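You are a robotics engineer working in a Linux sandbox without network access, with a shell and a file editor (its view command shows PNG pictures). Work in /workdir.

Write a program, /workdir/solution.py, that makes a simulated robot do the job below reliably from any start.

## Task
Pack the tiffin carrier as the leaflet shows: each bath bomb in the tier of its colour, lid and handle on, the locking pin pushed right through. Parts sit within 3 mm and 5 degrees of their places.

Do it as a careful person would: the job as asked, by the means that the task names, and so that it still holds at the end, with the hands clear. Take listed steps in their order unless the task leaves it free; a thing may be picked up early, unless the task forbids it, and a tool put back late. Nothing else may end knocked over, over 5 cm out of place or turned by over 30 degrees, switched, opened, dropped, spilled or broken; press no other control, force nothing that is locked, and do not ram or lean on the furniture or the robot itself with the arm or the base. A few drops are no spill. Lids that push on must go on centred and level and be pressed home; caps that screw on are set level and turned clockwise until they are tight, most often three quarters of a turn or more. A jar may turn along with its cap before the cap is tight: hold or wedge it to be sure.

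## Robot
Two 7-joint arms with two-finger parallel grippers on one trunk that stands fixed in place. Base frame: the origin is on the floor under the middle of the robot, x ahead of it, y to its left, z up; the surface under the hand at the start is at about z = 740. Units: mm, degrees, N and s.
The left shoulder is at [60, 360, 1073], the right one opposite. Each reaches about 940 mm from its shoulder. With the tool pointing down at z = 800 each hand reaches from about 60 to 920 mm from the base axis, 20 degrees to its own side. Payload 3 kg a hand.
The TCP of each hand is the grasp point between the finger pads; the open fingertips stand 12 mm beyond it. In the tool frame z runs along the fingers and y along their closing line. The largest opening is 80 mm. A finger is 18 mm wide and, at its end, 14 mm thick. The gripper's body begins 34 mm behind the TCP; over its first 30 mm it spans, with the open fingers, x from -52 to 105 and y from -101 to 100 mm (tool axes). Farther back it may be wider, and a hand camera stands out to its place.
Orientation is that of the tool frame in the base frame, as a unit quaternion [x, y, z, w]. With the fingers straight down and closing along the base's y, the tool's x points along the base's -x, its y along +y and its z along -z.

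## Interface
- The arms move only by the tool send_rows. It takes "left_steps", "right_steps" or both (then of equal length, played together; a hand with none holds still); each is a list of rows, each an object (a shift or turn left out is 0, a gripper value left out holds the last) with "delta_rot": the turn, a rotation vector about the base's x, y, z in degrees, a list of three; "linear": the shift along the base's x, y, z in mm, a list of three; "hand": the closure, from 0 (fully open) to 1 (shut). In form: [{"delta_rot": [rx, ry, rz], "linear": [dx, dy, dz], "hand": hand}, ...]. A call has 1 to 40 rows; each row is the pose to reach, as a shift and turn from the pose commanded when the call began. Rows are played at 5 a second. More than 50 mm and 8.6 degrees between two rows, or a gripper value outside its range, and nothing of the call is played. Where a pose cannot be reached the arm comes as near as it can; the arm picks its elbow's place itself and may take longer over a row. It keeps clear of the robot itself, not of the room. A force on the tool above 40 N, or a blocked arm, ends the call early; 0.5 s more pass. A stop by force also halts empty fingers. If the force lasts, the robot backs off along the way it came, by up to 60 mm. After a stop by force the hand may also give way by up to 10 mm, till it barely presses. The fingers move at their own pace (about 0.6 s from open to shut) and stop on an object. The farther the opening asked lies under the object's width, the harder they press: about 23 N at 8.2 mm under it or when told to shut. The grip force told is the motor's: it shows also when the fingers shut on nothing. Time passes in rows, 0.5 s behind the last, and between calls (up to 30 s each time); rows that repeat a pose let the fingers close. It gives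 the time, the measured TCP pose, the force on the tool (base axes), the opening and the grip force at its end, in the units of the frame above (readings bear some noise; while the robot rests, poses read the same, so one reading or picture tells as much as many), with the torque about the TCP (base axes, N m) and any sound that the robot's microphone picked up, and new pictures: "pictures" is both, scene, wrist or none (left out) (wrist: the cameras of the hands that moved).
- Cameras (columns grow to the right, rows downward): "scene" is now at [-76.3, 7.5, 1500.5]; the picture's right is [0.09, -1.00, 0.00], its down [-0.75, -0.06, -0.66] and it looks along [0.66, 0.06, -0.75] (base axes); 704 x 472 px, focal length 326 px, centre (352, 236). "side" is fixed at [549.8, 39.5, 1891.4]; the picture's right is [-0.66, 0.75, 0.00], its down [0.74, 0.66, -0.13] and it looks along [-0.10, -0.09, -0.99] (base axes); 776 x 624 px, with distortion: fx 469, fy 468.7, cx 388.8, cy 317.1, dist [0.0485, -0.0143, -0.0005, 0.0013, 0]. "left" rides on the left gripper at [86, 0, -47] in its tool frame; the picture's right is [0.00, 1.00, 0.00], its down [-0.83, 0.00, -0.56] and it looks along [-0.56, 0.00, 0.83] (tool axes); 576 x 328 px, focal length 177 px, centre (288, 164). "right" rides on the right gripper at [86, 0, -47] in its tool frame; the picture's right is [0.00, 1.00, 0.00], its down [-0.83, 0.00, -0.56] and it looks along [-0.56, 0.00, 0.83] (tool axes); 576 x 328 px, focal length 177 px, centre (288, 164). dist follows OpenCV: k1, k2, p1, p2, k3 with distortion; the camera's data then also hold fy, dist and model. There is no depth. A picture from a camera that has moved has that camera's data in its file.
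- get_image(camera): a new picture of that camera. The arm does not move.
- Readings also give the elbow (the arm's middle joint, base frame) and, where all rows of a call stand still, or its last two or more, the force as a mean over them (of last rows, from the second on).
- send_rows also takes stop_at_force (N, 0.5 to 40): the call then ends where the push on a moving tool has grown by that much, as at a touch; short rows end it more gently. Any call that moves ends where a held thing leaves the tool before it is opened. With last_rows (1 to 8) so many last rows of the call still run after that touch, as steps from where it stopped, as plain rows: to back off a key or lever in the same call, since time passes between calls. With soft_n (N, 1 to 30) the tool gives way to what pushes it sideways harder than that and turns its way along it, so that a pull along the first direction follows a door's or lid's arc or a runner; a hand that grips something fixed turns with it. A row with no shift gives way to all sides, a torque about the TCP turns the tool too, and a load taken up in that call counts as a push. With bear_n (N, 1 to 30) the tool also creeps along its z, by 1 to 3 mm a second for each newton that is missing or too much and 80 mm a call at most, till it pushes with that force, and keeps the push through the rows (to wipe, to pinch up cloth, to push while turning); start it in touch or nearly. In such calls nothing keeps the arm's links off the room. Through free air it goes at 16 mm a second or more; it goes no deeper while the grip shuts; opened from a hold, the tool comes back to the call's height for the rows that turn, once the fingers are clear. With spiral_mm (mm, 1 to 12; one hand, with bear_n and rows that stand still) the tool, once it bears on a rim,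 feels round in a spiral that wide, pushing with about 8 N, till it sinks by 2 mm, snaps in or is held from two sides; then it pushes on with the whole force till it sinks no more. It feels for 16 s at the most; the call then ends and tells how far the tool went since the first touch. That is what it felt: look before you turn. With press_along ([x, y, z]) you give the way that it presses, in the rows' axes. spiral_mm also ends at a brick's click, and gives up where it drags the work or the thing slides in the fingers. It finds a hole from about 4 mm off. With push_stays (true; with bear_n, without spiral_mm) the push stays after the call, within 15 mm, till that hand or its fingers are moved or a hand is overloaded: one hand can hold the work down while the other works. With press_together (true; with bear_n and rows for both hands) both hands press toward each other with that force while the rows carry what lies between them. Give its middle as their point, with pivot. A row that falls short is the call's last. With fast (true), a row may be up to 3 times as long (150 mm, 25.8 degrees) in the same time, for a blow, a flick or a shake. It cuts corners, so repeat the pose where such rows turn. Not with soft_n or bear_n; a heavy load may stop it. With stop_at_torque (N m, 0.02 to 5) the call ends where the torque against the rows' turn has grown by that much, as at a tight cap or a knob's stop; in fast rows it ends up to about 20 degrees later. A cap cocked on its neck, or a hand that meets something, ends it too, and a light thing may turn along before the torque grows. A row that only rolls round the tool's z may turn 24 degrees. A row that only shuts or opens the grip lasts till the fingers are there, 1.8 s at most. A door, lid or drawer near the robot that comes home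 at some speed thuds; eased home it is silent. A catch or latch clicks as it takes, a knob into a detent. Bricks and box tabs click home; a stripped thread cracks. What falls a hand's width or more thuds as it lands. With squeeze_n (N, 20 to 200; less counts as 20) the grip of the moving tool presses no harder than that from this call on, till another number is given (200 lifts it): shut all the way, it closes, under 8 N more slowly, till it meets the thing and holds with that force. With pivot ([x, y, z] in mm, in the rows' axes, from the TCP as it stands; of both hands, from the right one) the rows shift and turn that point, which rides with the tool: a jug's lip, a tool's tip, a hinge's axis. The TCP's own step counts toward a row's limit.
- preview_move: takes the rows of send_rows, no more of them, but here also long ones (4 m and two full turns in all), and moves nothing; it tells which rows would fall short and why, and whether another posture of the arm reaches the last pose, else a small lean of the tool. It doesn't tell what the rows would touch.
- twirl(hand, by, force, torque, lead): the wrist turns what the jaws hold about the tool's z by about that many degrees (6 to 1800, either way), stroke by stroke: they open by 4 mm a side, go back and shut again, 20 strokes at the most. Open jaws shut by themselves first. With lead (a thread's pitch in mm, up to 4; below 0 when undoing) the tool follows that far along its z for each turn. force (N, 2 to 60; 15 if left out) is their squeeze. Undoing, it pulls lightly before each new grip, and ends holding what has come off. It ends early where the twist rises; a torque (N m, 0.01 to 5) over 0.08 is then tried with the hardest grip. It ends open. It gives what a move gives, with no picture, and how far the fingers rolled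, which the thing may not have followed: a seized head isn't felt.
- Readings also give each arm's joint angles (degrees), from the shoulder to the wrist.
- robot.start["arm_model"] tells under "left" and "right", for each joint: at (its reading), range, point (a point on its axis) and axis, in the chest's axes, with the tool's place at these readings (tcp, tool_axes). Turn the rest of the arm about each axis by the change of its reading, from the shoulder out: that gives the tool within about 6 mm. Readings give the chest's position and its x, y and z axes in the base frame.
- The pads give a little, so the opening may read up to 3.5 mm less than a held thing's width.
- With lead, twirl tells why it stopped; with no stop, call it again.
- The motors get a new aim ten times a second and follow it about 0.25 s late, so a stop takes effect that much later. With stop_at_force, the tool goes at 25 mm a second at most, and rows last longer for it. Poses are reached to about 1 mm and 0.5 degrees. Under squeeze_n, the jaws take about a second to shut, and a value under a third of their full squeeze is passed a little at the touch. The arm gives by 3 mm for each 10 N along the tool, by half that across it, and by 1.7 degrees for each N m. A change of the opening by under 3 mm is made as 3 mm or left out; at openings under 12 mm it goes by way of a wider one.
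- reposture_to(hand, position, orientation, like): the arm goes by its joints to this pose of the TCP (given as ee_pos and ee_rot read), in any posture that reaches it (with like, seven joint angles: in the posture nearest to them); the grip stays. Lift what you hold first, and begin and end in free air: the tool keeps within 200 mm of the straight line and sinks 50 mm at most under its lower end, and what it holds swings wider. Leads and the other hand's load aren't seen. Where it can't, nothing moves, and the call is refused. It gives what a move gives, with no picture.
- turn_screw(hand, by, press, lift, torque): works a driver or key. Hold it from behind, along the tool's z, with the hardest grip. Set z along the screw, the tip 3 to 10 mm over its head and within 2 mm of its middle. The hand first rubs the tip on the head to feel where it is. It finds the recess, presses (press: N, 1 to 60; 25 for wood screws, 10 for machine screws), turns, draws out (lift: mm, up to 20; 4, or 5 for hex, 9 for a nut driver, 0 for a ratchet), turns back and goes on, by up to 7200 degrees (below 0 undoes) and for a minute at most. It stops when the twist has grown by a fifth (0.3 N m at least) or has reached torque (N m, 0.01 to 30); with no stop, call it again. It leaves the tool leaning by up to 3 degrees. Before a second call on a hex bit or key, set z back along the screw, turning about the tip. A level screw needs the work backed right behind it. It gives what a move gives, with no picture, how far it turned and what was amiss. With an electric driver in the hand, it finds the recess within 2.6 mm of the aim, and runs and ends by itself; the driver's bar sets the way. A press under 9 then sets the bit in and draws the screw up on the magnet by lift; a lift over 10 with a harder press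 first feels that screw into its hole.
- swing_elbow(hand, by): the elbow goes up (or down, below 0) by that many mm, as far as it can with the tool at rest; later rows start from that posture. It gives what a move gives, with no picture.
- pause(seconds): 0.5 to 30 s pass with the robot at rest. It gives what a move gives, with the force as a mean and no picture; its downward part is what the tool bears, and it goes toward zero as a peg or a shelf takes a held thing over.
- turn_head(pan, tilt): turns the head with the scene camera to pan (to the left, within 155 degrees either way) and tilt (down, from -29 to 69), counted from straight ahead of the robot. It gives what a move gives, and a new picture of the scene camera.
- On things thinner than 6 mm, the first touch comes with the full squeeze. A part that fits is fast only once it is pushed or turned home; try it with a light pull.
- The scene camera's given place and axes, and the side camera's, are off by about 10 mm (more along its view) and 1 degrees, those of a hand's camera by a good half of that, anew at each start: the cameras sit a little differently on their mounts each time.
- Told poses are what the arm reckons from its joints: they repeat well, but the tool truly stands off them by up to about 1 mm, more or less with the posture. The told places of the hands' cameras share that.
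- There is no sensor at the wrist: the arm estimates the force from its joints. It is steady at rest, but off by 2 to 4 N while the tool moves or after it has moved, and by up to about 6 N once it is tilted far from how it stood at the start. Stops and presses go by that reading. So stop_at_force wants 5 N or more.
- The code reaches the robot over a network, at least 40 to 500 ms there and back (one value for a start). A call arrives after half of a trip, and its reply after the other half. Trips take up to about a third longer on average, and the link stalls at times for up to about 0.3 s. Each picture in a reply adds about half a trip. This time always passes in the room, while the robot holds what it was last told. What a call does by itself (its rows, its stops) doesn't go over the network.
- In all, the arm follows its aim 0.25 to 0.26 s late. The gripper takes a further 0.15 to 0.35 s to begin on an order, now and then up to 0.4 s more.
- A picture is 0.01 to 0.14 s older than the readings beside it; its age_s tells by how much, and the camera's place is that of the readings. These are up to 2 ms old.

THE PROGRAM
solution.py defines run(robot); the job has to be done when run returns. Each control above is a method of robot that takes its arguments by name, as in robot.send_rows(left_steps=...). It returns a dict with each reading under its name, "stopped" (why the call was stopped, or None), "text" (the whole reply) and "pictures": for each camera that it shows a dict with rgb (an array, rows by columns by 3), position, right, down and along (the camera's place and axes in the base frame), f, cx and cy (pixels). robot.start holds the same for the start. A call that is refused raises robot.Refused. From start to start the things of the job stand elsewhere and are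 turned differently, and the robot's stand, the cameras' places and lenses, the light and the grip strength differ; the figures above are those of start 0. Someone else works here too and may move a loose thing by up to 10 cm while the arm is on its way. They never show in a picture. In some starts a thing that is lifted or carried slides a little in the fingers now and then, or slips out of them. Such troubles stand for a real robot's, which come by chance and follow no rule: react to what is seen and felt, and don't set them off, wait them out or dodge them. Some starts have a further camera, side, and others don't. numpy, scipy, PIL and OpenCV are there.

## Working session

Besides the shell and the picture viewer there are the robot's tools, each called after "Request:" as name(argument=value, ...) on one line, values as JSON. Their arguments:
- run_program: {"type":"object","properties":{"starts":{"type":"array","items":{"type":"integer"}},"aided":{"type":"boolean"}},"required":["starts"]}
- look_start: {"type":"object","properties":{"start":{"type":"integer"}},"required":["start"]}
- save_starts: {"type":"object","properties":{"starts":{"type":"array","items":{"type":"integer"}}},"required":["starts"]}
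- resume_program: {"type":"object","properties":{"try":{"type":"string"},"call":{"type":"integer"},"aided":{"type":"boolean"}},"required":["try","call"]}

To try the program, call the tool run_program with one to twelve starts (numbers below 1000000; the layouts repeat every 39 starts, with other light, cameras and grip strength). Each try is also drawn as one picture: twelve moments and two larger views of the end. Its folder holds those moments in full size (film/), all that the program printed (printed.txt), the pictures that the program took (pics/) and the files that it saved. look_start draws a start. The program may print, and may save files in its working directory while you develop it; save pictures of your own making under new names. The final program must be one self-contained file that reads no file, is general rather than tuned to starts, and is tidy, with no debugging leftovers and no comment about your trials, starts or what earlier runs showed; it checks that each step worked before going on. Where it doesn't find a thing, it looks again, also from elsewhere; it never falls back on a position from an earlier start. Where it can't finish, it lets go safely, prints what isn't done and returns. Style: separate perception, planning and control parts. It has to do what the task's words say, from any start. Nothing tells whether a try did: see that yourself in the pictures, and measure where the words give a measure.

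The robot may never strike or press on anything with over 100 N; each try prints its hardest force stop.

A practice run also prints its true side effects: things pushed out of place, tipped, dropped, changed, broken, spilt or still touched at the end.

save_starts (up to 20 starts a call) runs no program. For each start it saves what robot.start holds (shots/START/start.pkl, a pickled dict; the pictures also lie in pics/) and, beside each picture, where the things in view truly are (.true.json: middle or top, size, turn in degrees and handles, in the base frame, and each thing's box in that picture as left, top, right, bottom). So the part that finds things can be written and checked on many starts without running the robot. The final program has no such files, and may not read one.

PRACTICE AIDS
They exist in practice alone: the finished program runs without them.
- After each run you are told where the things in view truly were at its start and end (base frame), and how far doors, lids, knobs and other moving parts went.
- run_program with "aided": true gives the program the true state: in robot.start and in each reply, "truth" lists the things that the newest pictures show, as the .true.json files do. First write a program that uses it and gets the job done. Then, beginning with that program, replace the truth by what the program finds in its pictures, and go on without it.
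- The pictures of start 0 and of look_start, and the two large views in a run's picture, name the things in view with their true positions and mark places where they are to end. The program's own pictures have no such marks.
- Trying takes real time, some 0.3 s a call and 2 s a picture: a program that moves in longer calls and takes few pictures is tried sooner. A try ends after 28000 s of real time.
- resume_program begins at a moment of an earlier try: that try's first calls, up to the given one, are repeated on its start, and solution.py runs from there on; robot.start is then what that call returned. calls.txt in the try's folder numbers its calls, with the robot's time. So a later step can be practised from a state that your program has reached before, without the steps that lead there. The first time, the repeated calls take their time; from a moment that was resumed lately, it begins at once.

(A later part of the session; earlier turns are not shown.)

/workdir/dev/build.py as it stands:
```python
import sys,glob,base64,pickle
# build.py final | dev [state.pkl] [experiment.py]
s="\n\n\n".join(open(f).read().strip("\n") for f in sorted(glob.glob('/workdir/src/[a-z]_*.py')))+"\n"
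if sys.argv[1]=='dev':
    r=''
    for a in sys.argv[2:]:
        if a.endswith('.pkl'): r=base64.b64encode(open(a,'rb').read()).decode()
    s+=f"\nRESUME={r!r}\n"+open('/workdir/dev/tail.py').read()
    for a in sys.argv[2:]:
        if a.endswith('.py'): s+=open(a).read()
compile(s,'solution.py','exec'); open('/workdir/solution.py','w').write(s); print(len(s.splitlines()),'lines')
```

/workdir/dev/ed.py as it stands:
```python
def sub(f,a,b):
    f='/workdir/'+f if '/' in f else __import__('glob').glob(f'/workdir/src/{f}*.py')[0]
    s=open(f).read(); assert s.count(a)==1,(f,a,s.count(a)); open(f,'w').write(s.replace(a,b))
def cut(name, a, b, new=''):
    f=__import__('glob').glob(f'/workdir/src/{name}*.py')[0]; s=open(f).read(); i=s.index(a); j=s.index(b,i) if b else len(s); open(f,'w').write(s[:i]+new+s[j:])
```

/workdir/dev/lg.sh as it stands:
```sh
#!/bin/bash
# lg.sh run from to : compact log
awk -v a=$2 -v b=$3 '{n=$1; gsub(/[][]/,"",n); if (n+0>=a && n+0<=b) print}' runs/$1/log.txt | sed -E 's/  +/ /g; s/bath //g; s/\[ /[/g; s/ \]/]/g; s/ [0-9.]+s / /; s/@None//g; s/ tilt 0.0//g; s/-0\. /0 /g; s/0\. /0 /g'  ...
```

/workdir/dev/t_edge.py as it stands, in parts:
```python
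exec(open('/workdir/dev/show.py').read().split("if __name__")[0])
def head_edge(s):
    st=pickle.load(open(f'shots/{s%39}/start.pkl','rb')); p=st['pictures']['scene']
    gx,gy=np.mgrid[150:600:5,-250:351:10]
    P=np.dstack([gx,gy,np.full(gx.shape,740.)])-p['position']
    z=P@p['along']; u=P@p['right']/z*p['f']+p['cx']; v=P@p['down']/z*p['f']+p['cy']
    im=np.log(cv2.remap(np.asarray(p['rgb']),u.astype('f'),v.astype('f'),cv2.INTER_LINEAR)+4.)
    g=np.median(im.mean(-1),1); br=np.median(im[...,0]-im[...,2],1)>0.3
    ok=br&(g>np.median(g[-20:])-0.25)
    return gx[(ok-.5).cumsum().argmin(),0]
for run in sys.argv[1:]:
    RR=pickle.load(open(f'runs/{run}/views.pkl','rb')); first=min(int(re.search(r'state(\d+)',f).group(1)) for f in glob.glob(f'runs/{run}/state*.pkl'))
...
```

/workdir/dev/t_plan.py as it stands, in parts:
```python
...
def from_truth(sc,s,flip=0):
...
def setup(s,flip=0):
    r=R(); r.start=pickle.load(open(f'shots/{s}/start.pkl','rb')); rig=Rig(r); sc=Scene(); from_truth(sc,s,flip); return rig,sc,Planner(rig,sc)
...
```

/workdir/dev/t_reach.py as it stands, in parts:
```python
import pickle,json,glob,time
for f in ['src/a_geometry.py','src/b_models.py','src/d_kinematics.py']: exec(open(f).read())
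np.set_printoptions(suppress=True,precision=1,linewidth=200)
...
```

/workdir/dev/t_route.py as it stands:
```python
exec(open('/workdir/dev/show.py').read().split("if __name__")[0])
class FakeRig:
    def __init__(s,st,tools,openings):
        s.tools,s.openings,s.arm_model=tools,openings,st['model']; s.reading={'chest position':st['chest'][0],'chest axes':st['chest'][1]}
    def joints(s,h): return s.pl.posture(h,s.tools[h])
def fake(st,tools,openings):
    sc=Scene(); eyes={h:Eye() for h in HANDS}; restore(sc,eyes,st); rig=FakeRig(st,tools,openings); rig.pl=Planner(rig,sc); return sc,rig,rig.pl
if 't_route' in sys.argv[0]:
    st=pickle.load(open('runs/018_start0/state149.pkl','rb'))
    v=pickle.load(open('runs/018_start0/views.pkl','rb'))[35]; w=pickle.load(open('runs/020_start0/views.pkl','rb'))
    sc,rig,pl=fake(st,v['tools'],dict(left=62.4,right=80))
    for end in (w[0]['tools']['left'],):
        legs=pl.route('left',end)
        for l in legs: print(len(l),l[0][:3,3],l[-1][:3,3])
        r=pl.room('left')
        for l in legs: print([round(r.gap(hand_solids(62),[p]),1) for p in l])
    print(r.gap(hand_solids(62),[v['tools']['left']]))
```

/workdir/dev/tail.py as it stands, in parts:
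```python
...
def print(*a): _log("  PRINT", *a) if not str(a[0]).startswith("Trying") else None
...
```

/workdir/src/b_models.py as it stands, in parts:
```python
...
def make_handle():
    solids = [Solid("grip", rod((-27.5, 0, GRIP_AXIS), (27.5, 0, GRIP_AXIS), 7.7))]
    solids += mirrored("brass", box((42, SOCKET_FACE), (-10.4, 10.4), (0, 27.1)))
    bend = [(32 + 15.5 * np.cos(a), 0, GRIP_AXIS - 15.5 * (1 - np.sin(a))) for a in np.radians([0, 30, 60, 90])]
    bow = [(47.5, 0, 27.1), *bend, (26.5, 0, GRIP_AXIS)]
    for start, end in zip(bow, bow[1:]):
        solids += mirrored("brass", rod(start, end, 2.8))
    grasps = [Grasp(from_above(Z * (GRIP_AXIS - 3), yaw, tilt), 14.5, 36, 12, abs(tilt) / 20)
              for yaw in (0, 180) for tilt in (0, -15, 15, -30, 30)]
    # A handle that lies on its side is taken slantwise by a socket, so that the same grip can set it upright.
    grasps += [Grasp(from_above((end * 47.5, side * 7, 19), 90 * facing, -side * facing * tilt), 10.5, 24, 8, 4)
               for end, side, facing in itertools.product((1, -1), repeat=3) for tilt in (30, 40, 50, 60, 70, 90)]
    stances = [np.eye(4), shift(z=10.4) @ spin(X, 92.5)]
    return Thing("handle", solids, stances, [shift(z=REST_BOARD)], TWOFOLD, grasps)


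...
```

Request:
run_program(starts=[237,240,225,234,242,209,221,230,233,226], aided=true)

```text
start 237: the program ran to its end; ended at 1080 s after 541 calls; force stops 0; side effects: none; picture: runs/072_start237/film.png
truly, at the start (base frame, mm): tiffin frame middle [597.0, 156.0, 834.0], turned -102.0 degrees; green tier middle [761.0, 459.0, 759.0], turned -23.0 degrees; green bath bomb middle [492.0, 47.0, 751.0], turned -82.0 degrees; yellow tier middle [544.0, 318.0, 759.0], turned -7.0 degrees; yellow bath bomb middle [527.0, -150.0, 751.0], turned 117.0 degrees; pink tier middle [761.0, 197.0, 759.0], turned 149.0 degrees; pink bath bomb middle [639.0, -82.0, 751.0], turned -65.0 degrees; blue tier middle [578.0, 467.0, 759.0], turned -62.0 degrees; blue bath bomb middle [600.0, 15.0, 751.0], turned 96.0 degrees; tiffin lid middle [725.0, -215.0, 755.0], turned -138.0 degrees; tiffin handle middle [862.0, -119.0, 778.0], turned 72.0 degrees; locking pin middle [741.0, -65.0, 753.0], turned -96.0 degrees; handle rest middle [736.0, -27.0, 752.0], turned -96.0 degrees; leaflet middle [971.0, 218.0, 873.0], turned -93.0 degrees
truly, at the end (base frame, mm): tiffin frame middle [598.0, 156.0, 834.0], turned -101.0 degrees; green tier middle [597.0, 157.0, 765.0], turned -101.0 degrees; green bath bomb middle [597.0, 157.0, 764.0], turned -154.0 degrees; yellow tier middle [597.0, 156.0, 799.0], turned -101.0 degrees; yellow bath bomb middle [597.0, 156.0, 798.0], turned 11.0 degrees; pink tier middle [598.0, 156.0, 833.0], turned 78.0 degrees; pink bath bomb middle [598.0, 156.0, 832.0], turned -132.0 degrees; blue tier middle [598.0, 157.0, 867.0], turned -101.0 degrees; blue bath bomb middle [597.0, 158.0, 866.0], turned -36.0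 degrees; tiffin lid middle [598.0, 156.0, 895.0], turned -135.0 degrees; tiffin handle middle [598.0, 157.0, 942.0], turned 79.0 degrees; locking pin middle [597.0, 153.0, 916.0], turned -102.0 degrees
calls 541 pics 169 undone [] troubles ['259:blue bomb has left fingers', '281:blue bomb has left fingers', '344:blue tier has left fingers', '352:an earlier step has come undone'] moves ['263:blue bath bomb:10', '346:blue tier:4']

start 240: the program ran to its end; ended at 827 s after 417 calls; force stops 0; side effects: none; picture: runs/072_start240/film.png
truly, at the start (base frame, mm): tiffin frame middle [741.0, 162.0, 834.0], turned -124.0 degrees; green tier middle [817.0, 505.0, 759.0], turned 84.0 degrees; green bath bomb middle [564.0, 101.0, 751.0], turned -142.0 degrees; yellow tier middle [562.0, 288.0, 759.0], turned -121.0 degrees; yellow bath bomb middle [478.0, -113.0, 751.0], turned -87.0 degrees; pink tier middle [723.0, 354.0, 759.0], turned -62.0 degrees; pink bath bomb middle [487.0, 13.0, 751.0], turned 123.0 degrees; blue tier middle [641.0, 536.0, 759.0], turned -106.0 degrees; blue bath bomb middle [601.0, 7.0, 751.0], turned 53.0 degrees; tiffin lid middle [663.0, -259.0, 755.0], turned -166.0 degrees; tiffin handle middle [788.0, -79.0, 753.0], turned -62.0 degrees; locking pin middle [686.0, -91.0, 763.0], turned -86.0 degrees; handle rest middle [709.0, -86.0, 752.0], turned -86.0 degrees; leaflet middle [1003.0, 100.0, 873.0], turned -85.0 degrees
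truly, at the end (base frame, mm): tiffin frame middle [742.0, 162.0, 834.0], turned -125.0 degrees; green tier middle [742.0, 162.0, 765.0], turned 55.0 degrees; green bath bomb middle [744.0, 162.0, 764.0], turned -156.0 degrees; yellow tier middle [743.0, 161.0, 799.0], turned -125.0 degrees; yellow bath bomb middle [743.0, 161.0, 798.0], turned -83.0 degrees; pink tier middle [743.0, 162.0, 833.0], turned -126.0 degrees; pink bath bomb middle [743.0, 164.0, 832.0], turned 64.0 degrees; blue tier middle [742.0, 161.0, 867.0], turned -126.0 degrees; blue bath bomb middle [743.0, 161.0, 866.0], turned 20.0 degrees; tiffin lid middle [742.0, 161.0, 895.0], turned -143.0 degrees; tiffin handle middle [788.0, -79.0, 753.0], turned -62.0 degrees; locking pin middle [686.0, -91.0, 763.0], turned -86.0 degrees
calls 417 pics 135 undone [handle, locking pin] troubles ["293:handle can't be taken as it seems to lie", "303:handle can't be taken as it seems to lie", "310:handle can't be taken as it seems to lie", "320:handle can't be taken as it seems to lie", "329:handle can't be taken as it seems to lie", "336:handle can't be taken as it seems to lie", "343:handle can't be taken as it seems to lie", "351:handle can't be taken as it seems to lie"] moves []

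start 225: the program ran to its end; ended at 801 s after 366 calls; force stops 0; side effects: none; picture: runs/072_start225/film.png
truly, at the start (base frame, mm): tiffin frame middle [643.0, 31.0, 834.0], turned -85.0 degrees; green tier middle [745.0, 474.0, 759.0], turned 113.0 degrees; green bath bomb middle [525.0, 115.0, 751.0], turned 83.0 degrees; yellow tier middle [527.0, 252.0, 759.0], turned -91.0 degrees; yellow bath bomb middle [465.0, -143.0, 751.0], turned -88.0 degrees; pink tier middle [779.0, 235.0, 759.0], turned -77.0 degrees; pink bath bomb middle [624.0, -145.0, 751.0], turned -12.0 degrees; blue tier middle [596.0, 418.0, 759.0], turned 134.0 degrees; blue bath bomb middle [521.0, -36.0, 751.0], turned 1.0 degrees; tiffin lid middle [637.0, -264.0, 755.0], turned -67.0 degrees; tiffin handle middle [834.0, 61.0, 778.0], turned -35.0 degrees; locking pin middle [751.0, -74.0, 763.0], turned -100.0 degrees
truly, at the end (base frame, mm): tiffin frame middle [644.0, 31.0, 834.0], turned -86.0 degrees; green tier middle [644.0, 31.0, 765.0], turned 95.0 degrees; green bath bomb middle [644.0, 31.0, 764.0], turned 71.0 degrees; yellow tier middle [644.0, 31.0, 799.0], turned -86.0 degrees; yellow bath bomb middle [643.0, 32.0, 798.0], turned -60.0 degrees; pink tier middle [643.0, 31.0, 833.0], turned -86.0 degrees; pink bath bomb middle [644.0, 31.0, 832.0], turned -10.0 degrees; blue tier middle [644.0, 31.0, 867.0], turned 95.0 degrees; blue bath bomb middle [644.0, 30.0, 866.0], turned -43.0 degrees; tiffin lid middle [644.0, 30.0, 895.0], turned -50.0 degrees; tiffin handle middle [644.0, 32.0, 942.0], turned -86.0 degrees; locking pin middle [644.0, 28.0, 916.0], turned -86.0 degrees
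calls 366 pics 122 undone [] troubles [] moves []

start 234: the program ran to its end; ended at 812 s after 453 calls; force stops 0; side effects: none; picture: runs/072_start234/film.png
truly, at the start (base frame, mm): tiffin frame middle [644.0, 47.0, 834.0], turned 86.0 degrees; green tier middle [724.0, 438.0, 759.0], turned -61.0 degrees; green bath bomb middle [449.0, -9.0, 751.0], turned -10.0 degrees; yellow tier middle [525.0, 248.0, 759.0], turned -100.0 degrees; yellow bath bomb middle [452.0, -193.0, 751.0], turned 158.0 degrees; pink tier middle [652.0, 246.0, 759.0], turned 175.0 degrees; pink bath bomb middle [386.0, -90.0, 751.0], turned -137.0 degrees; blue tier middle [539.0, 417.0, 759.0], turned -142.0 degrees; blue bath bomb middle [531.0, -39.0, 751.0], turned -112.0 degrees; tiffin lid middle [536.0, -355.0, 755.0], turned 97.0 degrees; tiffin handle middle [593.0, -155.0, 786.0], turned -79.0 degrees; locking pin middle [552.0, -167.0, 763.0], turned -79.0 degrees; handle rest middle [573.0, -159.0, 752.0], turned -79.0 degrees
truly, at the end (base frame, mm): tiffin frame middle [644.0, 47.0, 834.0], turned 86.0 degrees; green tier middle [644.0, 48.0, 765.0], turned -93.0 degrees; green bath bomb middle [644.0, 48.0, 764.0], turned -34.0 degrees; yellow tier middle [644.0, 48.0, 799.0], turned -94.0 degrees; yellow bath bomb middle [644.0, 47.0, 798.0], turned -178.0 degrees; pink tier middle [645.0, 48.0, 833.0], turned 86.0 degrees; pink bath bomb middle [645.0, 48.0, 832.0], turned 167.0 degrees; blue tier middle [644.0, 47.0, 867.0], turned -93.0 degrees; blue bath bomb middle [644.0, 48.0, 866.0], turned -19.0 degrees; tiffin lid middle [644.0, 47.0, 895.0], turned 135.0 degrees; tiffin handle middle [644.0, 48.0, 942.0], turned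 -93.0 degrees; locking pin middle [643.0, 44.0, 916.0], turned -93.0 degrees
calls 453 pics 147 undone [] troubles ['102:green tier has left fingers', '111:an earlier step has come undone', '340:lid has left fingers'] moves []

start 242: the program ran to its end; ended at 656 s after 367 calls; force stops 0; side effects: none; picture: runs/072_start242/film.png
truly, at the start (base frame, mm): tiffin frame middle [685.0, -28.0, 834.0], turned 164.0 degrees; green tier middle [714.0, 370.0, 759.0], turned -34.0 degrees; green bath bomb middle [519.0, -54.0, 751.0], turned -41.0 degrees; yellow tier middle [445.0, 90.0, 759.0], turned -69.0 degrees; yellow bath bomb middle [382.0, -166.0, 751.0], turned -44.0 degrees; pink tier middle [683.0, 144.0, 759.0], turned -178.0 degrees; pink bath bomb middle [390.0, -34.0, 751.0], turned 137.0 degrees; blue tier middle [504.0, 282.0, 759.0], turned -89.0 degrees; blue bath bomb middle [487.0, -172.0, 751.0], turned 156.0 degrees; tiffin lid middle [503.0, -328.0, 755.0], turned 172.0 degrees; tiffin handle middle [722.0, -224.0, 782.0], turned -140.0 degrees; locking pin middle [626.0, -194.0, 763.0], turned -82.0 degrees; handle rest middle [648.0, -187.0, 752.0], turned -82.0 degrees; leaflet middle [906.0, -48.0, 873.0], turned -90.0 degrees
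truly, at the end (base frame, mm): tiffin frame middle [685.0, -28.0, 834.0], turned 164.0 degrees; green tier middle [685.0, -28.0, 765.0], turned 164.0 degrees; green bath bomb middle [686.0, -28.0, 764.0], turned 142.0 degrees; yellow tier middle [685.0, -29.0, 799.0], turned -16.0 degrees; yellow bath bomb middle [685.0, -29.0, 798.0], turned 21.0 degrees; pink tier middle [685.0, -28.0, 833.0], turned 165.0 degrees; pink bath bomb middle [687.0, -29.0, 832.0], turned 146.0 degrees; blue tier middle [686.0, -29.0, 867.0], turned -15.0 degrees; blue bath bomb middle [686.0, -28.0, 866.0], turned -106.0 degrees; tiffin lid middle [686.0, -28.0, 895.0], turned 175.0 degrees; tiffin handle middle [686.0, -28.0, 942.0], turned 164.0 degrees; locking pin middle [682.0, -28.0, 916.0], turned 164.0 degrees
calls 367 pics 124 undone [] troubles [] moves []

start 209: the program ran to its end; ended at 966 s after 542 calls; force stops 0; side effects: none; picture: runs/072_start209/film.png
truly, at the start (base frame, mm): tiffin frame middle [470.0, -24.0, 834.0], turned -67.0 degrees; green tier middle [631.0, 287.0, 759.0], turned -88.0 degrees; green bath bomb middle [350.0, -167.0, 751.0], turned -74.0 degrees; yellow tier middle [453.0, 131.0, 759.0], turned -80.0 degrees; yellow bath bomb middle [431.0, -367.0, 751.0], turned -136.0 degrees; pink tier middle [651.0, -7.0, 759.0], turned 6.0 degrees; pink bath bomb middle [447.0, -253.0, 751.0], turned -21.0 degrees; blue tier middle [370.0, 275.0, 759.0], turned -22.0 degrees; blue bath bomb middle [501.0, -134.0, 751.0], turned -86.0 degrees; tiffin lid middle [584.0, -370.0, 755.0], turned -115.0 degrees; tiffin handle middle [687.0, -126.0, 778.0], turned -89.0 degrees; locking pin middle [559.0, -214.0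, 763.0], turned -88.0 degrees; handle rest middle [582.0, -210.0, 752.0], turned -88.0 degrees
truly, at the end (base frame, mm): tiffin frame middle [471.0, -24.0, 834.0], turned -66.0 degrees; green tier middle [470.0, -23.0, 765.0], turned -66.0 degrees; green bath bomb middle [471.0, -22.0, 764.0], turned -47.0 degrees; yellow tier middle [470.0, -23.0, 799.0], turned -66.0 degrees; yellow bath bomb middle [471.0, -22.0, 798.0], turned -46.0 degrees; pink tier middle [471.0, -23.0, 833.0], turned -66.0 degrees; pink bath bomb middle [471.0, -24.0, 832.0], turned -156.0 degrees; blue tier middle [471.0, -24.0, 867.0], turned -66.0 degrees; blue bath bomb middle [469.0, -24.0, 866.0], turned 180.0 degrees; tiffin lid middle [470.0, -24.0, 895.0], turned -81.0 degrees; tiffin handle middle [471.0, -23.0, 942.0], turned -66.0 degrees; locking pin middle [472.0, -26.0, 916.0], turned -66.0 degrees
calls 542 pics 159 undone [] troubles ['214:pink bomb stayed in fingers', '291:blue bomb stayed in fingers', '314:blue tier has left fingers', '331:an earlier step has come undone', '498:hand met something on its way to locking pin'] moves []

start 221: the program ran to its end; ended at 929 s after 512 calls; force stops 0; side effects: none; picture: runs/072_start221/film.png
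truly, at the start (base frame, mm): tiffin frame middle [530.0, 200.0, 834.0], turned 168.0 degrees; green tier middle [652.0, 448.0, 759.0], turned -43.0 degrees; green bath bomb middle [456.0, 90.0, 751.0], turned -144.0 degrees; yellow tier middle [500.0, 327.0, 759.0], turned -7.0 degrees; yellow bath bomb middle [562.0, -33.0, 751.0], turned 48.0 degrees; pink tier middle [708.0, 296.0, 759.0], turned -32.0 degrees; pink bath bomb middle [421.0, -97.0, 751.0], turned -31.0 degrees; blue tier middle [458.0, 487.0, 759.0], turned -83.0 degrees; blue bath bomb middle [575.0, 76.0, 751.0], turned 113.0 degrees; tiffin lid middle [557.0, -237.0, 755.0], turned -64.0 degrees; tiffin handle middle [699.0, 112.0, 786.0], turned -111.0 degrees; locking pin middle [658.0, 124.0, 763.0], turned -111.0 degrees; handle rest middle [681.0, 119.0, 752.0], turned -111.0 degrees
truly, at the end (base frame, mm): tiffin frame middle [531.0, 200.0, 834.0], turned 168.0 degrees; green tier middle [531.0, 200.0, 765.0], turned -12.0 degrees; green bath bomb middle [531.0, 200.0, 764.0], turned -90.0 degrees; yellow tier middle [530.0, 200.0, 799.0], turned -12.0 degrees; yellow bath bomb middle [530.0, 201.0, 798.0], turned 81.0 degrees; pink tier middle [530.0, 201.0, 833.0], turned -12.0 degrees; pink bath bomb middle [531.0, 201.0, 832.0], turned -34.0 degrees; blue tier middle [531.0, 200.0, 867.0], turned -12.0 degrees; blue bath bomb middle [531.0, 201.0, 866.0], turned -170.0 degrees; tiffin lid middle [531.0, 200.0, 895.0], turned -69.0 degrees; tiffin handle middle [530.0, 200.0, 942.0], turned -12.0 degrees; locking pin middle [534.0, 199.0, 916.0], turned -12.0 degrees
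calls 512 pics 158 undone [] troubles ['280:blue tier has left fingers'] moves ['34:lid:100']

start 230: the program ran to its end; ended at 750 s after 425 calls; force stops 0; side effects: none; picture: runs/072_start230/film.png
truly, at the start (base frame, mm): tiffin frame middle [667.0, 30.0, 834.0], turned 176.0 degrees; green tier middle [683.0, 311.0, 759.0], turned 110.0 degrees; green bath bomb middle [443.0, -6.0, 751.0], turned 177.0 degrees; yellow tier middle [523.0, 112.0, 759.0], turned -154.0 degrees; yellow bath bomb middle [590.0, -182.0, 751.0], turned -82.0 degrees; pink tier middle [679.0, 174.0, 759.0], turned -171.0 degrees; pink bath bomb middle [400.0, -147.0, 751.0], turned 106.0 degrees; blue tier middle [434.0, 249.0, 759.0], turned -89.0 degrees; blue bath bomb middle [543.0, -53.0, 751.0], turned 105.0 degrees; tiffin lid middle [525.0, -367.0, 755.0], turned 102.0 degrees; tiffin handle middle [732.0, -246.0, 782.0], turned 167.0 degrees; locking pin middle [654.0, -182.0, 763.0], turned -86.0 degrees; leaflet middle [897.0, 58.0, 873.0], turned -84.0 degrees; handle rest middle [677.0, -177.0, 752.0], turned -86.0 degrees
truly, at the end (base frame, mm): tiffin frame middle [667.0, 29.0, 834.0], turned 176.0 degrees; green tier middle [667.0, 29.0, 765.0], turned -4.0 degrees; green bath bomb middle [668.0, 28.0, 764.0], turned 90.0 degrees; yellow tier middle [668.0, 29.0, 799.0], turned 177.0 degrees; yellow bath bomb middle [668.0, 28.0, 798.0], turned -86.0 degrees; pink tier middle [667.0, 30.0, 833.0], turned 176.0 degrees; pink bath bomb middle [668.0, 29.0, 832.0], turned 126.0 degrees; blue tier middle [667.0, 30.0, 867.0], turned -4.0 degrees; blue bath bomb middle [667.0, 31.0, 866.0], turned -166.0 degrees; tiffin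 lid middle [666.0, 31.0, 895.0], turned 93.0 degrees; tiffin handle middle [667.0, 30.0, 942.0], turned 176.0 degrees; locking pin middle [664.0, 29.0, 916.0], turned 177.0 degrees
calls 425 pics 141 undone [] troubles ['83:green bomb stayed in fingers', '343:handle is caught'] moves []

start 233: the program ran to its end; ended at 761 s after 433 calls; force stops 0; side effects: none; picture: runs/072_start233/film.png
truly, at the start (base frame, mm): tiffin frame middle [491.0, 86.0, 834.0], turned -174.0 degrees; green tier middle [666.0, 404.0, 759.0], turned -22.0 degrees; green bath bomb middle [462.0, -66.0, 751.0], turned 16.0 degrees; yellow tier middle [525.0, 231.0, 759.0], turned -86.0 degrees; yellow bath bomb middle [419.0, -166.0, 751.0], turned 144.0 degrees; pink tier middle [645.0, 205.0, 759.0], turned 78.0 degrees; pink bath bomb middle [580.0, -210.0, 751.0], turned -78.0 degrees; blue tier middle [499.0, 394.0, 759.0], turned 84.0 degrees; blue bath bomb middle [595.0, 32.0, 751.0], turned 28.0 degrees; tiffin lid middle [596.0, -325.0, 755.0], turned -135.0 degrees; tiffin handle middle [699.0, -203.0, 778.0], turned -90.0 degrees; locking pin middle [677.0, -17.0, 763.0], turned -87.0 degrees; handle rest middle [700.0, -12.0, 752.0], turned -87.0 degrees; leaflet middle [919.0, 69.0, 873.0], turned -89.0 degrees
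truly, at the end (base frame, mm): tiffin frame middle [491.0, 86.0, 834.0], turned -175.0 degrees; green tier middle [490.0, 87.0, 765.0], turned -176.0 degrees; green bath bomb middle [491.0, 87.0, 764.0], turned -152.0 degrees; yellow tier middle [491.0, 87.0, 799.0], turned -175.0 degrees; yellow bath bomb middle [491.0, 86.0, 798.0], turned 68.0 degrees; pink tier middle [491.0, 87.0, 833.0], turned 5.0 degrees; pink bath bomb middle [491.0, 86.0, 832.0], turned -141.0 degrees; blue tier middle [491.0, 86.0, 867.0], turned 5.0 degrees; blue bath bomb middle [491.0, 85.0, 866.0], turned 21.0 degrees; tiffin lid middle [490.0, 86.0, 895.0], turned -123.0 degrees; tiffin handle middle [491.0, 86.0, 942.0], turned -175.0 degrees; locking pin middle [487.0, 86.0, 916.0], turned -175.0 degrees
calls 433 pics 139 undone [] troubles ['345:handle has left fingers'] moves []

start 226: the program ran to its end; ended at 985 s after 559 calls; force stops 0; side effects: none; picture: runs/072_start226/film.png
truly, at the start (base frame, mm): tiffin frame middle [530.0, 120.0, 834.0], turned -90.0 degrees; green tier middle [679.0, 394.0, 759.0], turned -134.0 degrees; green bath bomb middle [391.0, 27.0, 751.0], turned 40.0 degrees; yellow tier middle [518.0, 258.0, 759.0], turned -63.0 degrees; yellow bath bomb middle [375.0, -159.0, 751.0], turned -39.0 degrees; pink tier middle [702.0, 192.0, 759.0], turned 40.0 degrees; pink bath bomb middle [550.0, -98.0, 751.0], turned -12.0 degrees; blue tier middle [434.0, 479.0, 759.0], turned 81.0 degrees; blue bath bomb middle [497.0, 4.0, 751.0], turned -113.0 degrees; tiffin lid middle [524.0, -209.0, 755.0], turned -157.0 degrees; tiffin handle middle [748.0, -125.0, 778.0], turned -172.0 degrees; locking pin middle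 [643.0, -5.0, 763.0], turned -99.0 degrees; handle rest middle [666.0, -5.0, 752.0], turned -99.0 degrees; leaflet middle [902.0, 130.0, 873.0], turned -94.0 degrees
truly, at the end (base frame, mm): tiffin frame middle [530.0, 120.0, 834.0], turned -90.0 degrees; green tier middle [530.0, 120.0, 765.0], turned -90.0 degrees; green bath bomb middle [531.0, 120.0, 764.0], turned 119.0 degrees; yellow tier middle [530.0, 120.0, 799.0], turned -90.0 degrees; yellow bath bomb middle [531.0, 118.0, 798.0], turned -31.0 degrees; pink tier middle [531.0, 120.0, 833.0], turned 90.0 degrees; pink bath bomb middle [531.0, 119.0, 832.0], turned -97.0 degrees; blue tier middle [531.0, 120.0, 867.0], turned 90.0 degrees; blue bath bomb middle [530.0, 120.0, 866.0], turned -70.0 degrees; tiffin lid middle [531.0, 120.0, 895.0], turned -152.0 degrees; tiffin handle middle [530.0, 120.0, 942.0], turned -90.0 degrees; locking pin middle [531.0, 117.0, 916.0], turned -90.0 degrees
calls 559 pics 179 undone [] troubles ["130:yellow tier isn't where it was", '324:lid has left fingers', '401:locking pin has left fingers', '425:locking pin has left fingers', '484:locking pin is caught'] moves ['49:yellow tier:78', '82:yellow tier:40', '432:locking pin:6']
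```

```bash
cd /workdir && for r in runs/*; do s=${r##*start}; if [ $((s%39)) = 6 ]; then echo $r $(tail -1 $r/printed.txt | cut -c1-200); fi; done; dev/lg.sh 072_start240 285 312 'cpu\|elbow\|reposture\|route\|align\| at \|track' 200; cat dev/t_w3.py; python - <<'EOF'
# which layouts have been run to the end with a recent version
import glob,re,collections
d=collections.defaultdict(list)
for r in sorted(glob.glob('runs/0[4-7]*')):
    n,s=map(int,re.match(r'runs/(\d+)_start(\d+)',r).groups())
    try: t=open(r+'/printed.txt').read()
    except: continue
    if n in (43,47,52,64,66,72,40,42) : d[s%39].append(f"{n}{'+' if 'undone []' in t else '-'}")
for k in range(39): print(k,*d[k],end=' | ')
EOF
```

```text
runs/009_start6 right [ 400. -430. 1330.] 1 [0.51 0.16] [ 46.9 -44.1 -32.1 110.4 -22.9 107.6 15.4] [-12. -33. 0. 112. -0. 101. -12.]
runs/026_start6 calls 348 pics 117 undone [locking pin] troubles ["285:the handle can't be taken as it seems to lie"] moves []
runs/027_start6 calls 419 pics 139 undone [] troubles ["175:the pink bath bomb can't be made out in the hand", "179:the pink bath bomb can't be made out in the hand", "183:the pink bath bomb can't be made out in the
runs/041_start6 calls 428 pics 133 undone [green bath bomb, green tier, yellow bath bomb] troubles ['109:green tier has left fingers', "151:green tier isn't where it was", '204:green tier is nowhere to be seen', '265
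runs/043_start84 calls 389 pics 126 undone [] troubles ["298:handle can't be taken as it seems to lie"] moves []
runs/053_start162 calls 546 pics 169 undone [yellow bath bomb, yellow tier, pink bath bomb] troubles ['445:yellow tier is nowhere to be seen', "488:yellow tier can't be taken as it seems to li", '543:yellow tier is now
runs/069_start201 calls 291 pics 90 undone [green bath bomb, green tier, yellow bath bomb] troubles ["119:green tier isn't where it was", '178:green tier is nowhere to be seen', '236:green tier is nowhere to be seen',
runs/072_start240 calls 417 pics 135 undone [handle, locking pin] troubles ["293:handle can't be taken as it seems to lie", "303:handle can't be taken as it seems to lie", "310:handle can't be taken as it seems to lie"
[285] slide True miss [-0.1 0 -0.2 0 -0.3 -0.1] F [-0.1 1.2 -1.3]
[286] pic [90] frame [742.7 161.2 740.] yaw -126.6 sup 0.63/278 ERR [0.7 -0.8 -0.1] -1.6
[286] pic [90] lid@right slip [0.4 -0.8 0.7 -1.7 0.1 0.3] sup 0.83/98 ERR [1. 0.6 -1.7] T2
[286] left [-0.3 -0.4 -0.1 -0.1 -0.1 -0.6]
[287] slide True miss [-0.6 0.2 0 0 -0.3 -0.1] F [-2.1 2.6 0.6]
[288] pic [91] lid@right slip [0.9 -0.3 0.7 -1.7 0.3 0.4] sup 0.85/100 ERR [0.8 0.5 -2.1] T2
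[289] slide True miss [-0.5 -0.1 -0.1 -0.1 -0.2 -0.1] F [-1.7 1.7 0.2]
[290] pic [92] lid@right slip [1.2 0.1 0.4 -0.8 -0.7 0.2] sup 0.69/49 ERR [0.6 0.9 -1.2] T2
[291] grip right 30.2 -> 30.2 0.0
[293] ADVANCE handle None []
[293] LOSE handle {'name': 'tiffin handle', 'centre': [788.0, -79.0, 753.0], 'size': [106.0, 21.0, 76.0], 'yaw': -62.0, 'tilt': 97, 'foot_top_z': [735.0, 771.0]}
[293] TROUBLE the handle can't be taken as it seems to lie
[293] ADVANCE handle None [handle]
[296] go right [708. -96. 892.] [0.2 0.1] [28 38 -7 90 6 52 19] dq 7.0
[299] go right [765. -144. 892.] [0.5 0.3] [11 45 9 78 -8 57 -79] dq 9.0
[302] go right [719. -65. 892.] [0.4 0.3] [35 43 -14 83 11 55 58] dq 14.0
[303] FIND [94, 95, 96] handle 0.9220055710306406 ERR [1.1 0.4 -1.] -0.4 T97
[303] ADVANCE handle None []
[303] LOSE handle {'name': 'tiffin handle', 'centre': [788.0, -79.0, 753.0], 'size': [106.0, 21.0, 76.0], 'yaw': -62.0, 'tilt': 97, 'foot_top_z': [735.0, 771.0]}
[303] TROUBLE the handle can't be taken as it seems to lie
[303] ADVANCE handle None [handle]
[304] go right [708. -96. 892.] [0.8 0.4] [29 38 -9 91 7 51 18] dq 9.0
[306] go right [765. -144. 892.] [0.6 0.2] [10 46 9 78 -8 58 -79] dq 9.0
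[309] go right [719. -65. 892.] [0.7 0.4] [36 43 -15 83 12 55 58] dq 15.0
[310] FIND [97, 98, 99] handle 0.9189944134078212 ERR [1. 0.3 -1.1] -0.2 T97
[310] ADVANCE handle None []
[310] LOSE handle {'name': 'tiffin handle', 'centre': [788.0, -79.0, 753.0], 'size': [106.0, 21.0, 76.0], 'yaw': -62.0, 'tilt': 97, 'foot_top_z': [735.0, 771.0]}
[310] TROUBLE the handle can't be taken as it seems to lie
[310] ADVANCE handle None [handle]
exec(open('/workdir/dev/t_route.py').read().split("if 't_route'")[0]); FakeRig.miss=Rig.miss
import pickle, sys, time
st=pickle.load(open(sys.argv[1],'rb'))
sc,rig,pl=fake(st,{h:parking(h) for h in HANDS},dict(left=44,right=44))
steps=leaflet_steps(sc); step=next(s for s in steps if not seated(s)); part=step.part; print(part, part.pose[:3,3], angle_between(part.pose[:3,2],Z))
H=Handling(pl,step,part); placed=part.placed(rig.tools)
for g in part.grasps:
    tool=placed@g.tool; low=min(carry(tool, s.corners)[:, 2].min() for s in hand_solids(g.opening))-TABLE
    out=[]
    for h in HANDS:
        r=H.rooms[h]; j,strain=r.kinematics.solve([tool])
        out.append((round(float(strain[0]),1), round(r.gap(fingers(round(g.opening)),[tool]),1), round(r.gap(PALM,[tool]),1), round(r.link_gap(j[0]),1)))
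    print(g.tool[:3,3].round(1), round(angle_between(tool[:3,2],-Z)), round(low,1), out)
t=time.time(); c=pl.taking(step,[]); print(c and (c[0],c[1],c[2].tool[:3,3]), time.time()-t)
0 43+ 52- 66+ 72+ | 1 40- 43+ 52+ 66+ | 2 40- 43+ 52+ 66+ | 3 43+ 52+ 66+ 72+ | 4 43+ 66+ | 5 43+ | 6 43+ 72- | 7 42- 43+ | 8 42+ 72+ | 9 40- 47+ | 10 47+ | 11 | 12 40+ 47- | 13 40- | 14 40- 47+ 72+ | 15 | 16 42+ | 17 | 18 | 19 42+ | 20 42+ | 21 47+ | 22 42+ | 23 47+ | 24 42+ 64+ | 25 42+ 64+ | 26 42- 43- 47+ 64+ 72+ | 27 47+ 64+ | 28 64+ | 29 47+ 64+ | 30 42+ 64+ 72+ | 31 47+ 64+ 72+ | 32 52+ 64+ | 33 52- 64+ | 34 66+ | 35 52+ 66+ 72+ | 36 52+ 66+ | 37 42+ 43+ 52+ 66- | 38 42+ 52+ 66+ 72+ | 
```

```bash
cd /workdir && python dev/t_w3.py runs/072_start240/state303.pkl 2>&1 | sed 's/np.float64//g' | awk '$0 !~ /\] [0-9]+ -[0-9]/' ; python dev/show.py 072_start240 94 96 sc=1.5 cols=2
```

```text
handle [756.31 -96.08 757.01] 97.67124438129166
[47.5  7.  19. ] 38 4.4 [(inf, (-3.0), (4.4), (-23.5)), (inf, (-3.0), (4.4), (72.1))]
[47.5  7.  19. ] 28 7.8 [(inf, (-2.9), (22.5), (-6.4)), (inf, (-2.9), (22.5), (72.2))]
[47.5  7.  19. ] 8 9.5 [(inf, (-2.0), (30.0), (33.9)), (5.9, (-2.0), (30.0), (75.0))]
[47.5  7.  19. ] 58 3.2 [(inf, (-2.9), (-4.4), (-39.2)), (inf, (-2.9), (-4.4), (69.3))]
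[47.5  7.  19. ] 48 7.9 [(inf, (-2.9), (14.9), (-31.3)), (inf, (-2.9), (14.9), (69.4))]
[47.5  7.  19. ] 38 7.6 [(inf, (-3.0), (26.9), (-23.5)), (inf, (-3.0), (26.9), (72.1))]
[47.5  7.  19. ] 28 7.8 [(inf, (-2.9), (30.0), (-6.4)), (inf, (-2.9), (30.0), (72.2))]
[47.5  7.  19. ] 8 9.5 [(inf, (-2.0), (30.0), (33.9)), (4.5, (-2.0), (30.0), (75.0))]
[-47.5   7.   19. ] 28 2.7 [(inf, (2.7), (17.4), (25.9)), (inf, (2.7), (17.4), (125.0))]
[-47.5   7.   19. ] 8 4.5 [(inf, (4.5), (30.0), (73.0)), (inf, (4.5), (30.0), (131.5))]
[-47.5   7.   19. ] 48 2.8 [(inf, (2.8), (2.3), (-6.6)), (inf, (2.8), (2.3), (118.5))]
[-47.5   7.   19. ] 38 2.6 [(inf, (2.6), (21.8), (-8.0)), (inf, (2.6), (21.8), (119.1))]
[-47.5   7.   19. ] 28 2.7 [(inf, (2.7), (30.0), (25.9)), (inf, (2.7), (30.0), (125.0))]
[-47.5   7.   19. ] 8 4.5 [(inf, (4.5), (30.0), (73.0)), (inf, (4.5), (30.0), (131.5))]
None 4.911868095397949
```

View /workdir/dev/m0.png

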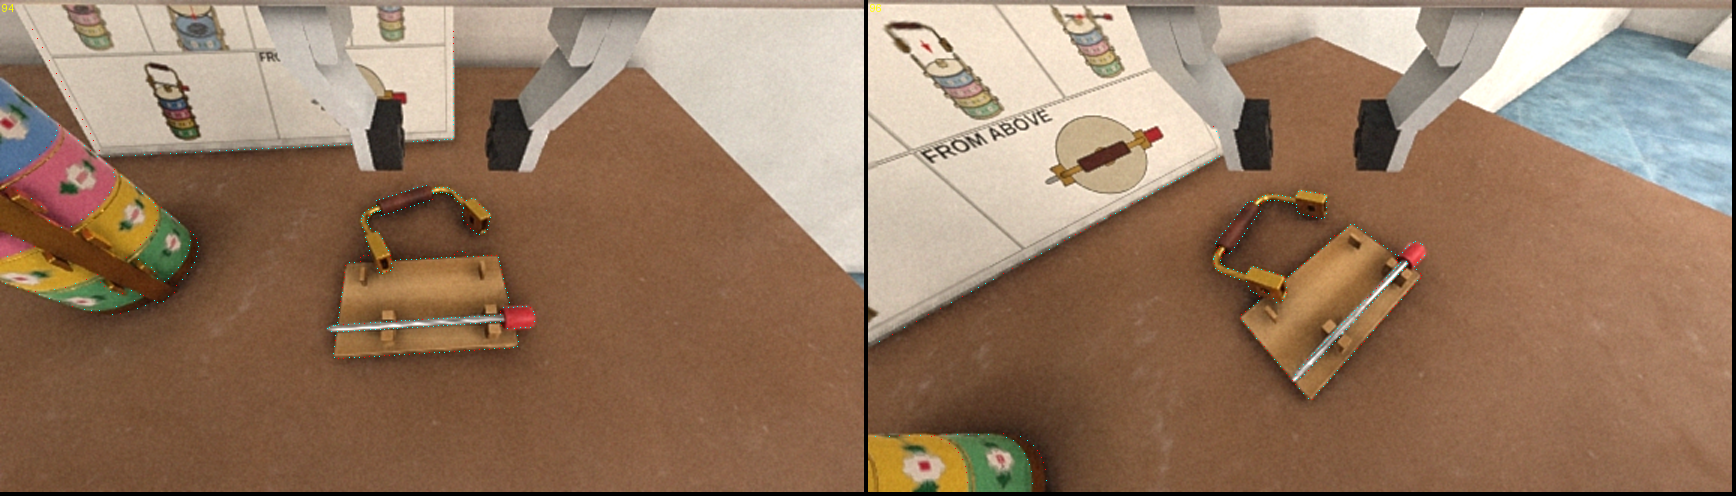

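```bash
cd /workdir && python - <<'EOF'
exec(open('dev/ed.py').read())
sub('b_models', '''    # A handle that lies on its side is taken slantwise by a socket, so that the same grip can set it upright.
''', '''    # A handle that lies on its side is taken slantwise by a socket, so that the same grip can set it upright or fetch it nearer.
''')
sub('b_models', "for tilt in (30, 40, 50, 60, 70, 90)]", "for tilt in (30, 40, 50, 60, 70, 90, 110, 130)]")
EOF
python dev/t_w3.py runs/072_start240/state303.pkl 2>&1 | sed 's/np.float64//g' | awk '$0 !~ /\] [0-9]+ -[0-9]/' | tail -12; cat dev/t_plan.py
```

```text
[47.5  7.  19. ] 32 7.7 [(0.8, (-2.6), (3.6), (96.3)), (0.0, (-2.6), (3.6), (159.3))]
[-47.5   7.   19. ] 28 2.7 [(inf, (2.7), (17.4), (25.9)), (inf, (2.7), (17.4), (125.0))]
[-47.5   7.   19. ] 8 4.5 [(inf, (4.5), (30.0), (73.0)), (inf, (4.5), (30.0), (131.5))]
[-47.5   7.   19. ] 13 3.9 [(inf, (3.9), (23.1), (110.4)), (3.2, (3.9), (23.1), (157.6))]
[-47.5   7.   19. ] 32 2.6 [(inf, (2.6), (14.4), (141.6)), (inf, (2.6), (14.4), (182.3))]
[-47.5   7.   19. ] 48 2.8 [(inf, (2.8), (2.3), (-6.6)), (inf, (2.8), (2.3), (118.5))]
[-47.5   7.   19. ] 38 2.6 [(inf, (2.6), (21.8), (-8.0)), (inf, (2.6), (21.8), (119.1))]
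[-47.5   7.   19. ] 28 2.7 [(inf, (2.7), (30.0), (25.9)), (inf, (2.7), (30.0), (125.0))]
[-47.5   7.   19. ] 8 4.5 [(inf, (4.5), (30.0), (73.0)), (inf, (4.5), (30.0), (131.5))]
[-47.5   7.   19. ] 13 3.9 [(inf, (3.9), (17.3), (110.4)), (0.0, (3.9), (17.3), (157.6))]
[-47.5   7.   19. ] 32 2.6 [(inf, (2.6), (4.3), (141.6)), (0.0, (2.6), (4.3), (182.3))]
(handle, 'right', array([-47.5,   7. ,  19. ])) 0.9577875137329102
exec(open('/workdir/dev/common.py').read())
class R: pass
def from_truth(sc,s,flip=0):
    T=truth(s)
    for t in sc.things:
        tr=T.get(t.name)
        if tr is None: continue
        yaw=tr['yaw']+(180 if t is sc.pin else 0); rot=spin(Z,yaw)
        if t is sc.handle and tr['tilt']>45: rot=rot@spin(Z,180*flip)@spin(X,92.5)
        if t is sc.pin: rot=rot@spin(Y,tr['tilt'])
        mid=(t.corners.min(0)+t.corners.max(0))/2
        t.pose=pose(np.array(tr['centre'])-carry(rot,mid))@rot
        if not t.perches: t.pose[2,3]=TABLE
        else: t.pose[2,3]+=max(0,TABLE-carry(t.pose,t.corners)[:,2].min())
def setup(s,flip=0):
    r=R(); r.start=pickle.load(open(f'shots/{s}/start.pkl','rb')); rig=Rig(r); sc=Scene(); from_truth(sc,s,flip); return rig,sc,Planner(rig,sc)
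def short(t): return t.name[0]+t.name.split()[-1][:3]
def put(rig,pl,h,t,op=None):
    rig.reading=dict(rig.reading); rig.reading[h+'_ee_pos']=t[:3,3]; rig.reading[h+'_ee_rot']=Rotation.from_matrix(t[:3,:3]).as_quat(); rig.reading[h+'_joint angles']=pl.posture(h,t)
    if op is not None: rig.reading[h+'_grip_width']=op
def plan_all(rig,sc,pl,only=None):
    o=[]
    for st in leaflet_steps(sc):
        t0=time.time(); tag=''
        if only is None or only(st):
          for k in range(3):
            for h in HANDS: put(rig,pl,h,parking(h),60)
            c=pl.taking(st,[])
            if not c: tag+=' **NONE**'; break
            part,h,g=c; t=part.placed(rig.tools)@g.tool; put(rig,pl,h,parking(h),g.opening)
            if not pl.route(h,backed_off(t)): tag+=' **NOROUTE0**'
            put(rig,pl,h,shift(z=LIFT)@t,g.width)
            part.parent,part.pose=h,inv(g.tool); d=pl.putting(st,g)
            if not d: tag+=' **NOPUT**'; break
            end=pl.goal(d[0],d[1][0])@g.tool; legs=pl.route(h,end)
            if not legs: tag+=' **NOROUTE**'
            else:
                P=[p for l in legs for p in l]; hs=np.array([carry(p@part.pose,part.corners)[:,2].min()-TABLE for p in P]); gap=pl.room(h).gap(hand_solids(g.width)+[Solid('',carry(part.pose,part.corners))],max(legs,key=len))
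                if hs.max()>max(90,hs[-1]+25) or gap<12: tag+=f' h{hs.max():.0f}/g{gap:.0f}'
            put(rig,pl,h,end)
            if part is sc.pin and d[0] is st:
                w=next(pl.watch_posts(*d),None)
                if w is None: tag+=' **NOWATCH**'
                else:
                    tag+=f' w{abs((w@CAMERA)[:3,2]@end[:3,1]):.1f}/{norm((w@CAMERA)[:3,3]-carry(part.placed(rig.tools),X*90)):.0f}'
                    if not pl.route(other(h),w): tag+='**NOWROUTE**'
            part.parent,part.pose=d[0].target,shift(z=-d[0].drop)@(d[0].ways[0] if part is sc.pin and not d[0].target else d[1])[-1]
            if d[0] is st: tag+=f' {h[0]}{g.cost:.0f}'*int('via' in tag or g.cost>3.5); break
            tag+=f' via({short(part)},{h[0]}{g.cost:.0f})'
        dt=time.time()-t0
        if tag or dt>20: o.append(short(st.part)+tag+(f" {dt:.0f}s" if dt>20 else ''))
        st.part.parent,st.part.pose=st.target,shift(z=-st.drop)@st.ways[0][-1]
    return ' | '.join(o)
def disturb(sc,rng,t):
    others=KDTree(np.vstack([carry(x.pose,x.cloud)[::5,:2] for x in sc.known() if x is not t]))
    for _ in range(100):
        a=rng.uniform(0,6.28); d=rng.uniform(50,100); P=shift(d*np.cos(a),d*np.sin(a))@t.pose@spin(Z,rng.uniform(-20,20))
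        if t.perches: P=shift(*P[:2,3],TABLE)@spin(Z,bearing(P[:,0]))@t.stances[0]
        if others.query(carry(P,t.cloud)[::5,:2])[0].min()>15 and P[0,3]>290: t.pose=P; return
if 't_plan' in sys.argv[0]:
  for a in sys.argv[1:]:
    if 'r' in a:
        n=int(a[1:]); rng=np.random.default_rng(n); rig,sc,pl=setup(n%39); t=sc.frame if n%3==0 else sc.parts[rng.integers(12)]; disturb(sc,rng,t)
        r=plan_all(rig,sc,pl,lambda st: t in st[:2] or t is sc.frame)
        if r: print(a,t,t.placed(rig.tools)[:2,3].round() if t is sc.frame else '',r,flush=True)
    else:
        r=plan_all(*setup(int(a.strip('f')),'f' in a))
        if r: print(a,r,flush=True)
```

```bash
cd /workdir && python - <<'EOF'
s=open('dev/t_plan.py').read()
e=open('dev/t_edge.py').read(); e=e[e.index('def head_edge'):e.index('for run in')]
s=s.replace("def setup(s,flip=0):", e+"def setup(s,flip=0):").replace("from_truth(sc,s,flip); return","from_truth(sc,s,flip); sc.near_edge=min((220,270,320,415),key=lambda x:abs(x-head_edge(s))); return").replace("P[0,3]>290","P[0,3]>sc.near_edge+45")
open('dev/t_plan.py','w').write(s)
EOF
(timeout 570 python dev/t_plan.py $(seq 0 2 38) > dev/p0.txt 2>&1 &) ; timeout 570 python dev/t_plan.py $(seq 1 2 38) > dev/p1.txt 2>&1; sleep 5; cat dev/p0.txt dev/p1.txt | cut -c1-220
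```

```text
0 ptie h247/g21 | lpin w0.7/277
2 pbom via(ptie,r0) r0 38s | ptie h247/g18 | bbom h255/g17 | llid h247/g19 | lpin w1.0/279
4 gbom h255/g19 | ybom h208/g15 | ytie h247/g30 | bbom via(btie,l0) r0 29s | lpin w0.7/276
6 llid r5 | hhan h248/g12 r4 | lpin w1.0/279
8 btie h247/g21 | lpin h214/g10 w0.6/276
10 lpin h214/g13 w0.9/278
12 lpin h214/g17 w0.9/278
14 ybom via(ybom,r0) l0 | pbom h103/g20 | bbom h255/g18 | llid h247/g19 | lpin w0.8/280
16 hhan h248/g23 r4 | lpin w0.9/278
18 gbom h125/g23 via(gbom,r0) l0 | gtie via(gtie,l0) r0 | ybom h125/g24 via(ytie,l0) r0 32s | bbom via(bbom,l20) l0 | lpin w1.0/281
20 bbom via(bbom,r0) l0 | btie h247/g16 | llid h247/g17 | lpin w0.8/276
22 pbom h80/g10 | bbom via(bbom,r0) h255/g20 l0 | lpin w0.7/277
24 gbom via(gbom,r0) l0 | ybom h58/g8 | hhan r4 | lpin w0.7/215
1 lpin w0.6/275
3 gbom h255/g17 | bbom via(bbom,r0) l0 | btie h247/g16 | llid h247/g23 | hhan r4 | lpin w0.8/277
5 bbom h255/g18 | lpin h169/g8 w0.7/277
7 gbom h58/g10 | bbom via(btie,r0) r0 29s | lpin h214/g13 w0.9/277
9 btie h247/g20 | llid h247/g18 | lpin w0.9/278
11 gbom via(gbom,r0) l0 | gtie h247/g23 | ybom h58/g11 | bbom via(bbom,r0) l0 | lpin w1.0/281
13 pbom via(ptie,l0) l0 38s | lpin w0.7/277
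15 ytie h247/g22 | pbom h255/g19 | bbom via(bbom,l20) r0 | llid h247/g15 | lpin w0.8/276
17 gtie h247/g22 | pbom via(ptie,l0) l0 39s | bbom via(bbom,r0) l0 | lpin w0.9/279
19 gtie h247/g21 | ytie h247/g21 | pbom h103/g12 | ptie h247/g18 | bbom via(bbom,r0) l0 | btie h247/g20 | lpin w1.0/279
21 gbom h255/g16 | pbom via(ptie,l0) l0 35s | bbom via(bbom,r0) l0 | lpin w0.9/280 l7
```

```bash
cd /workdir && (timeout 570 python dev/t_plan.py $(seq 26 2 38) > dev/p0.txt 2>&1 &) ; timeout 570 python dev/t_plan.py $(seq 23 2 38) > dev/p1.txt 2>&1; sleep 20; cat dev/p0.txt dev/p1.txt | cut -c1-220; python dev/build.py dev
```

```text
26 gbom h255/g18 | gtie via(gtie,l0) r0 | ybom h208/g14 | pbom via(ptie,l0) l0 40s | bbom h80/g10 | lpin w0.9/220 l7
28 gbom via(gbom,r0) l0 | gtie via(gtie,l0) r0 | bbom via(bbom,r20) l0 | lpin w0.9/283
30 ytie h247/g17 | pbom h255/g26 | ptie h247/g22 | llid h247/g22 | lpin w0.8/278
32 gbom via(gbom,r0) l0 | bbom via(bbom,r20) l0 | lpin w0.6/275 l7
34 gbom via(gbom,r0) l0 | ybom via(ybom,l20) l0 | lpin h169/g9 w0.9/280
36 gbom via(gbom,l20) l0 | lpin w1.0/280
38 gtie h247/g19 | bbom via(bbom,r20) l0 | lpin h319/g25 w0.8/278
23 ybom via(ybom,l20) l0 | ytie h247/g30 | pbom via(pbom,l0) h185/g24 r0 | ptie h247/g22 | bbom h58/g11 | btie h247/g18 | lpin h271/g26 w0.9/279 r4
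25 ybom h278/g25 | pbom h125/g23 via(ptie,l0) l0 65s | bbom via(bbom,r0) h255/g14 l0 | lpin w0.9/279
27 pbom h255/g30 | bbom via(bbom,r0) l0 | lpin w1.0/280
29 gtie h247/g18 | llid h247/g19 | lpin w0.8/278
31 ybom h103/g20 | bbom via(bbom,r0) l0 | llid h247/g21 | lpin w0.7/277
33 ybom via(ybom,l20) r0 | btie h247/g20 | lpin h214/g12 w0.8/277
35 btie h247/g21 | lpin h214/g11 w0.7/277
37 gtie h247/g21 | lpin via(lpin,r6) w1.0/281 r6 26s
2149 lines
```

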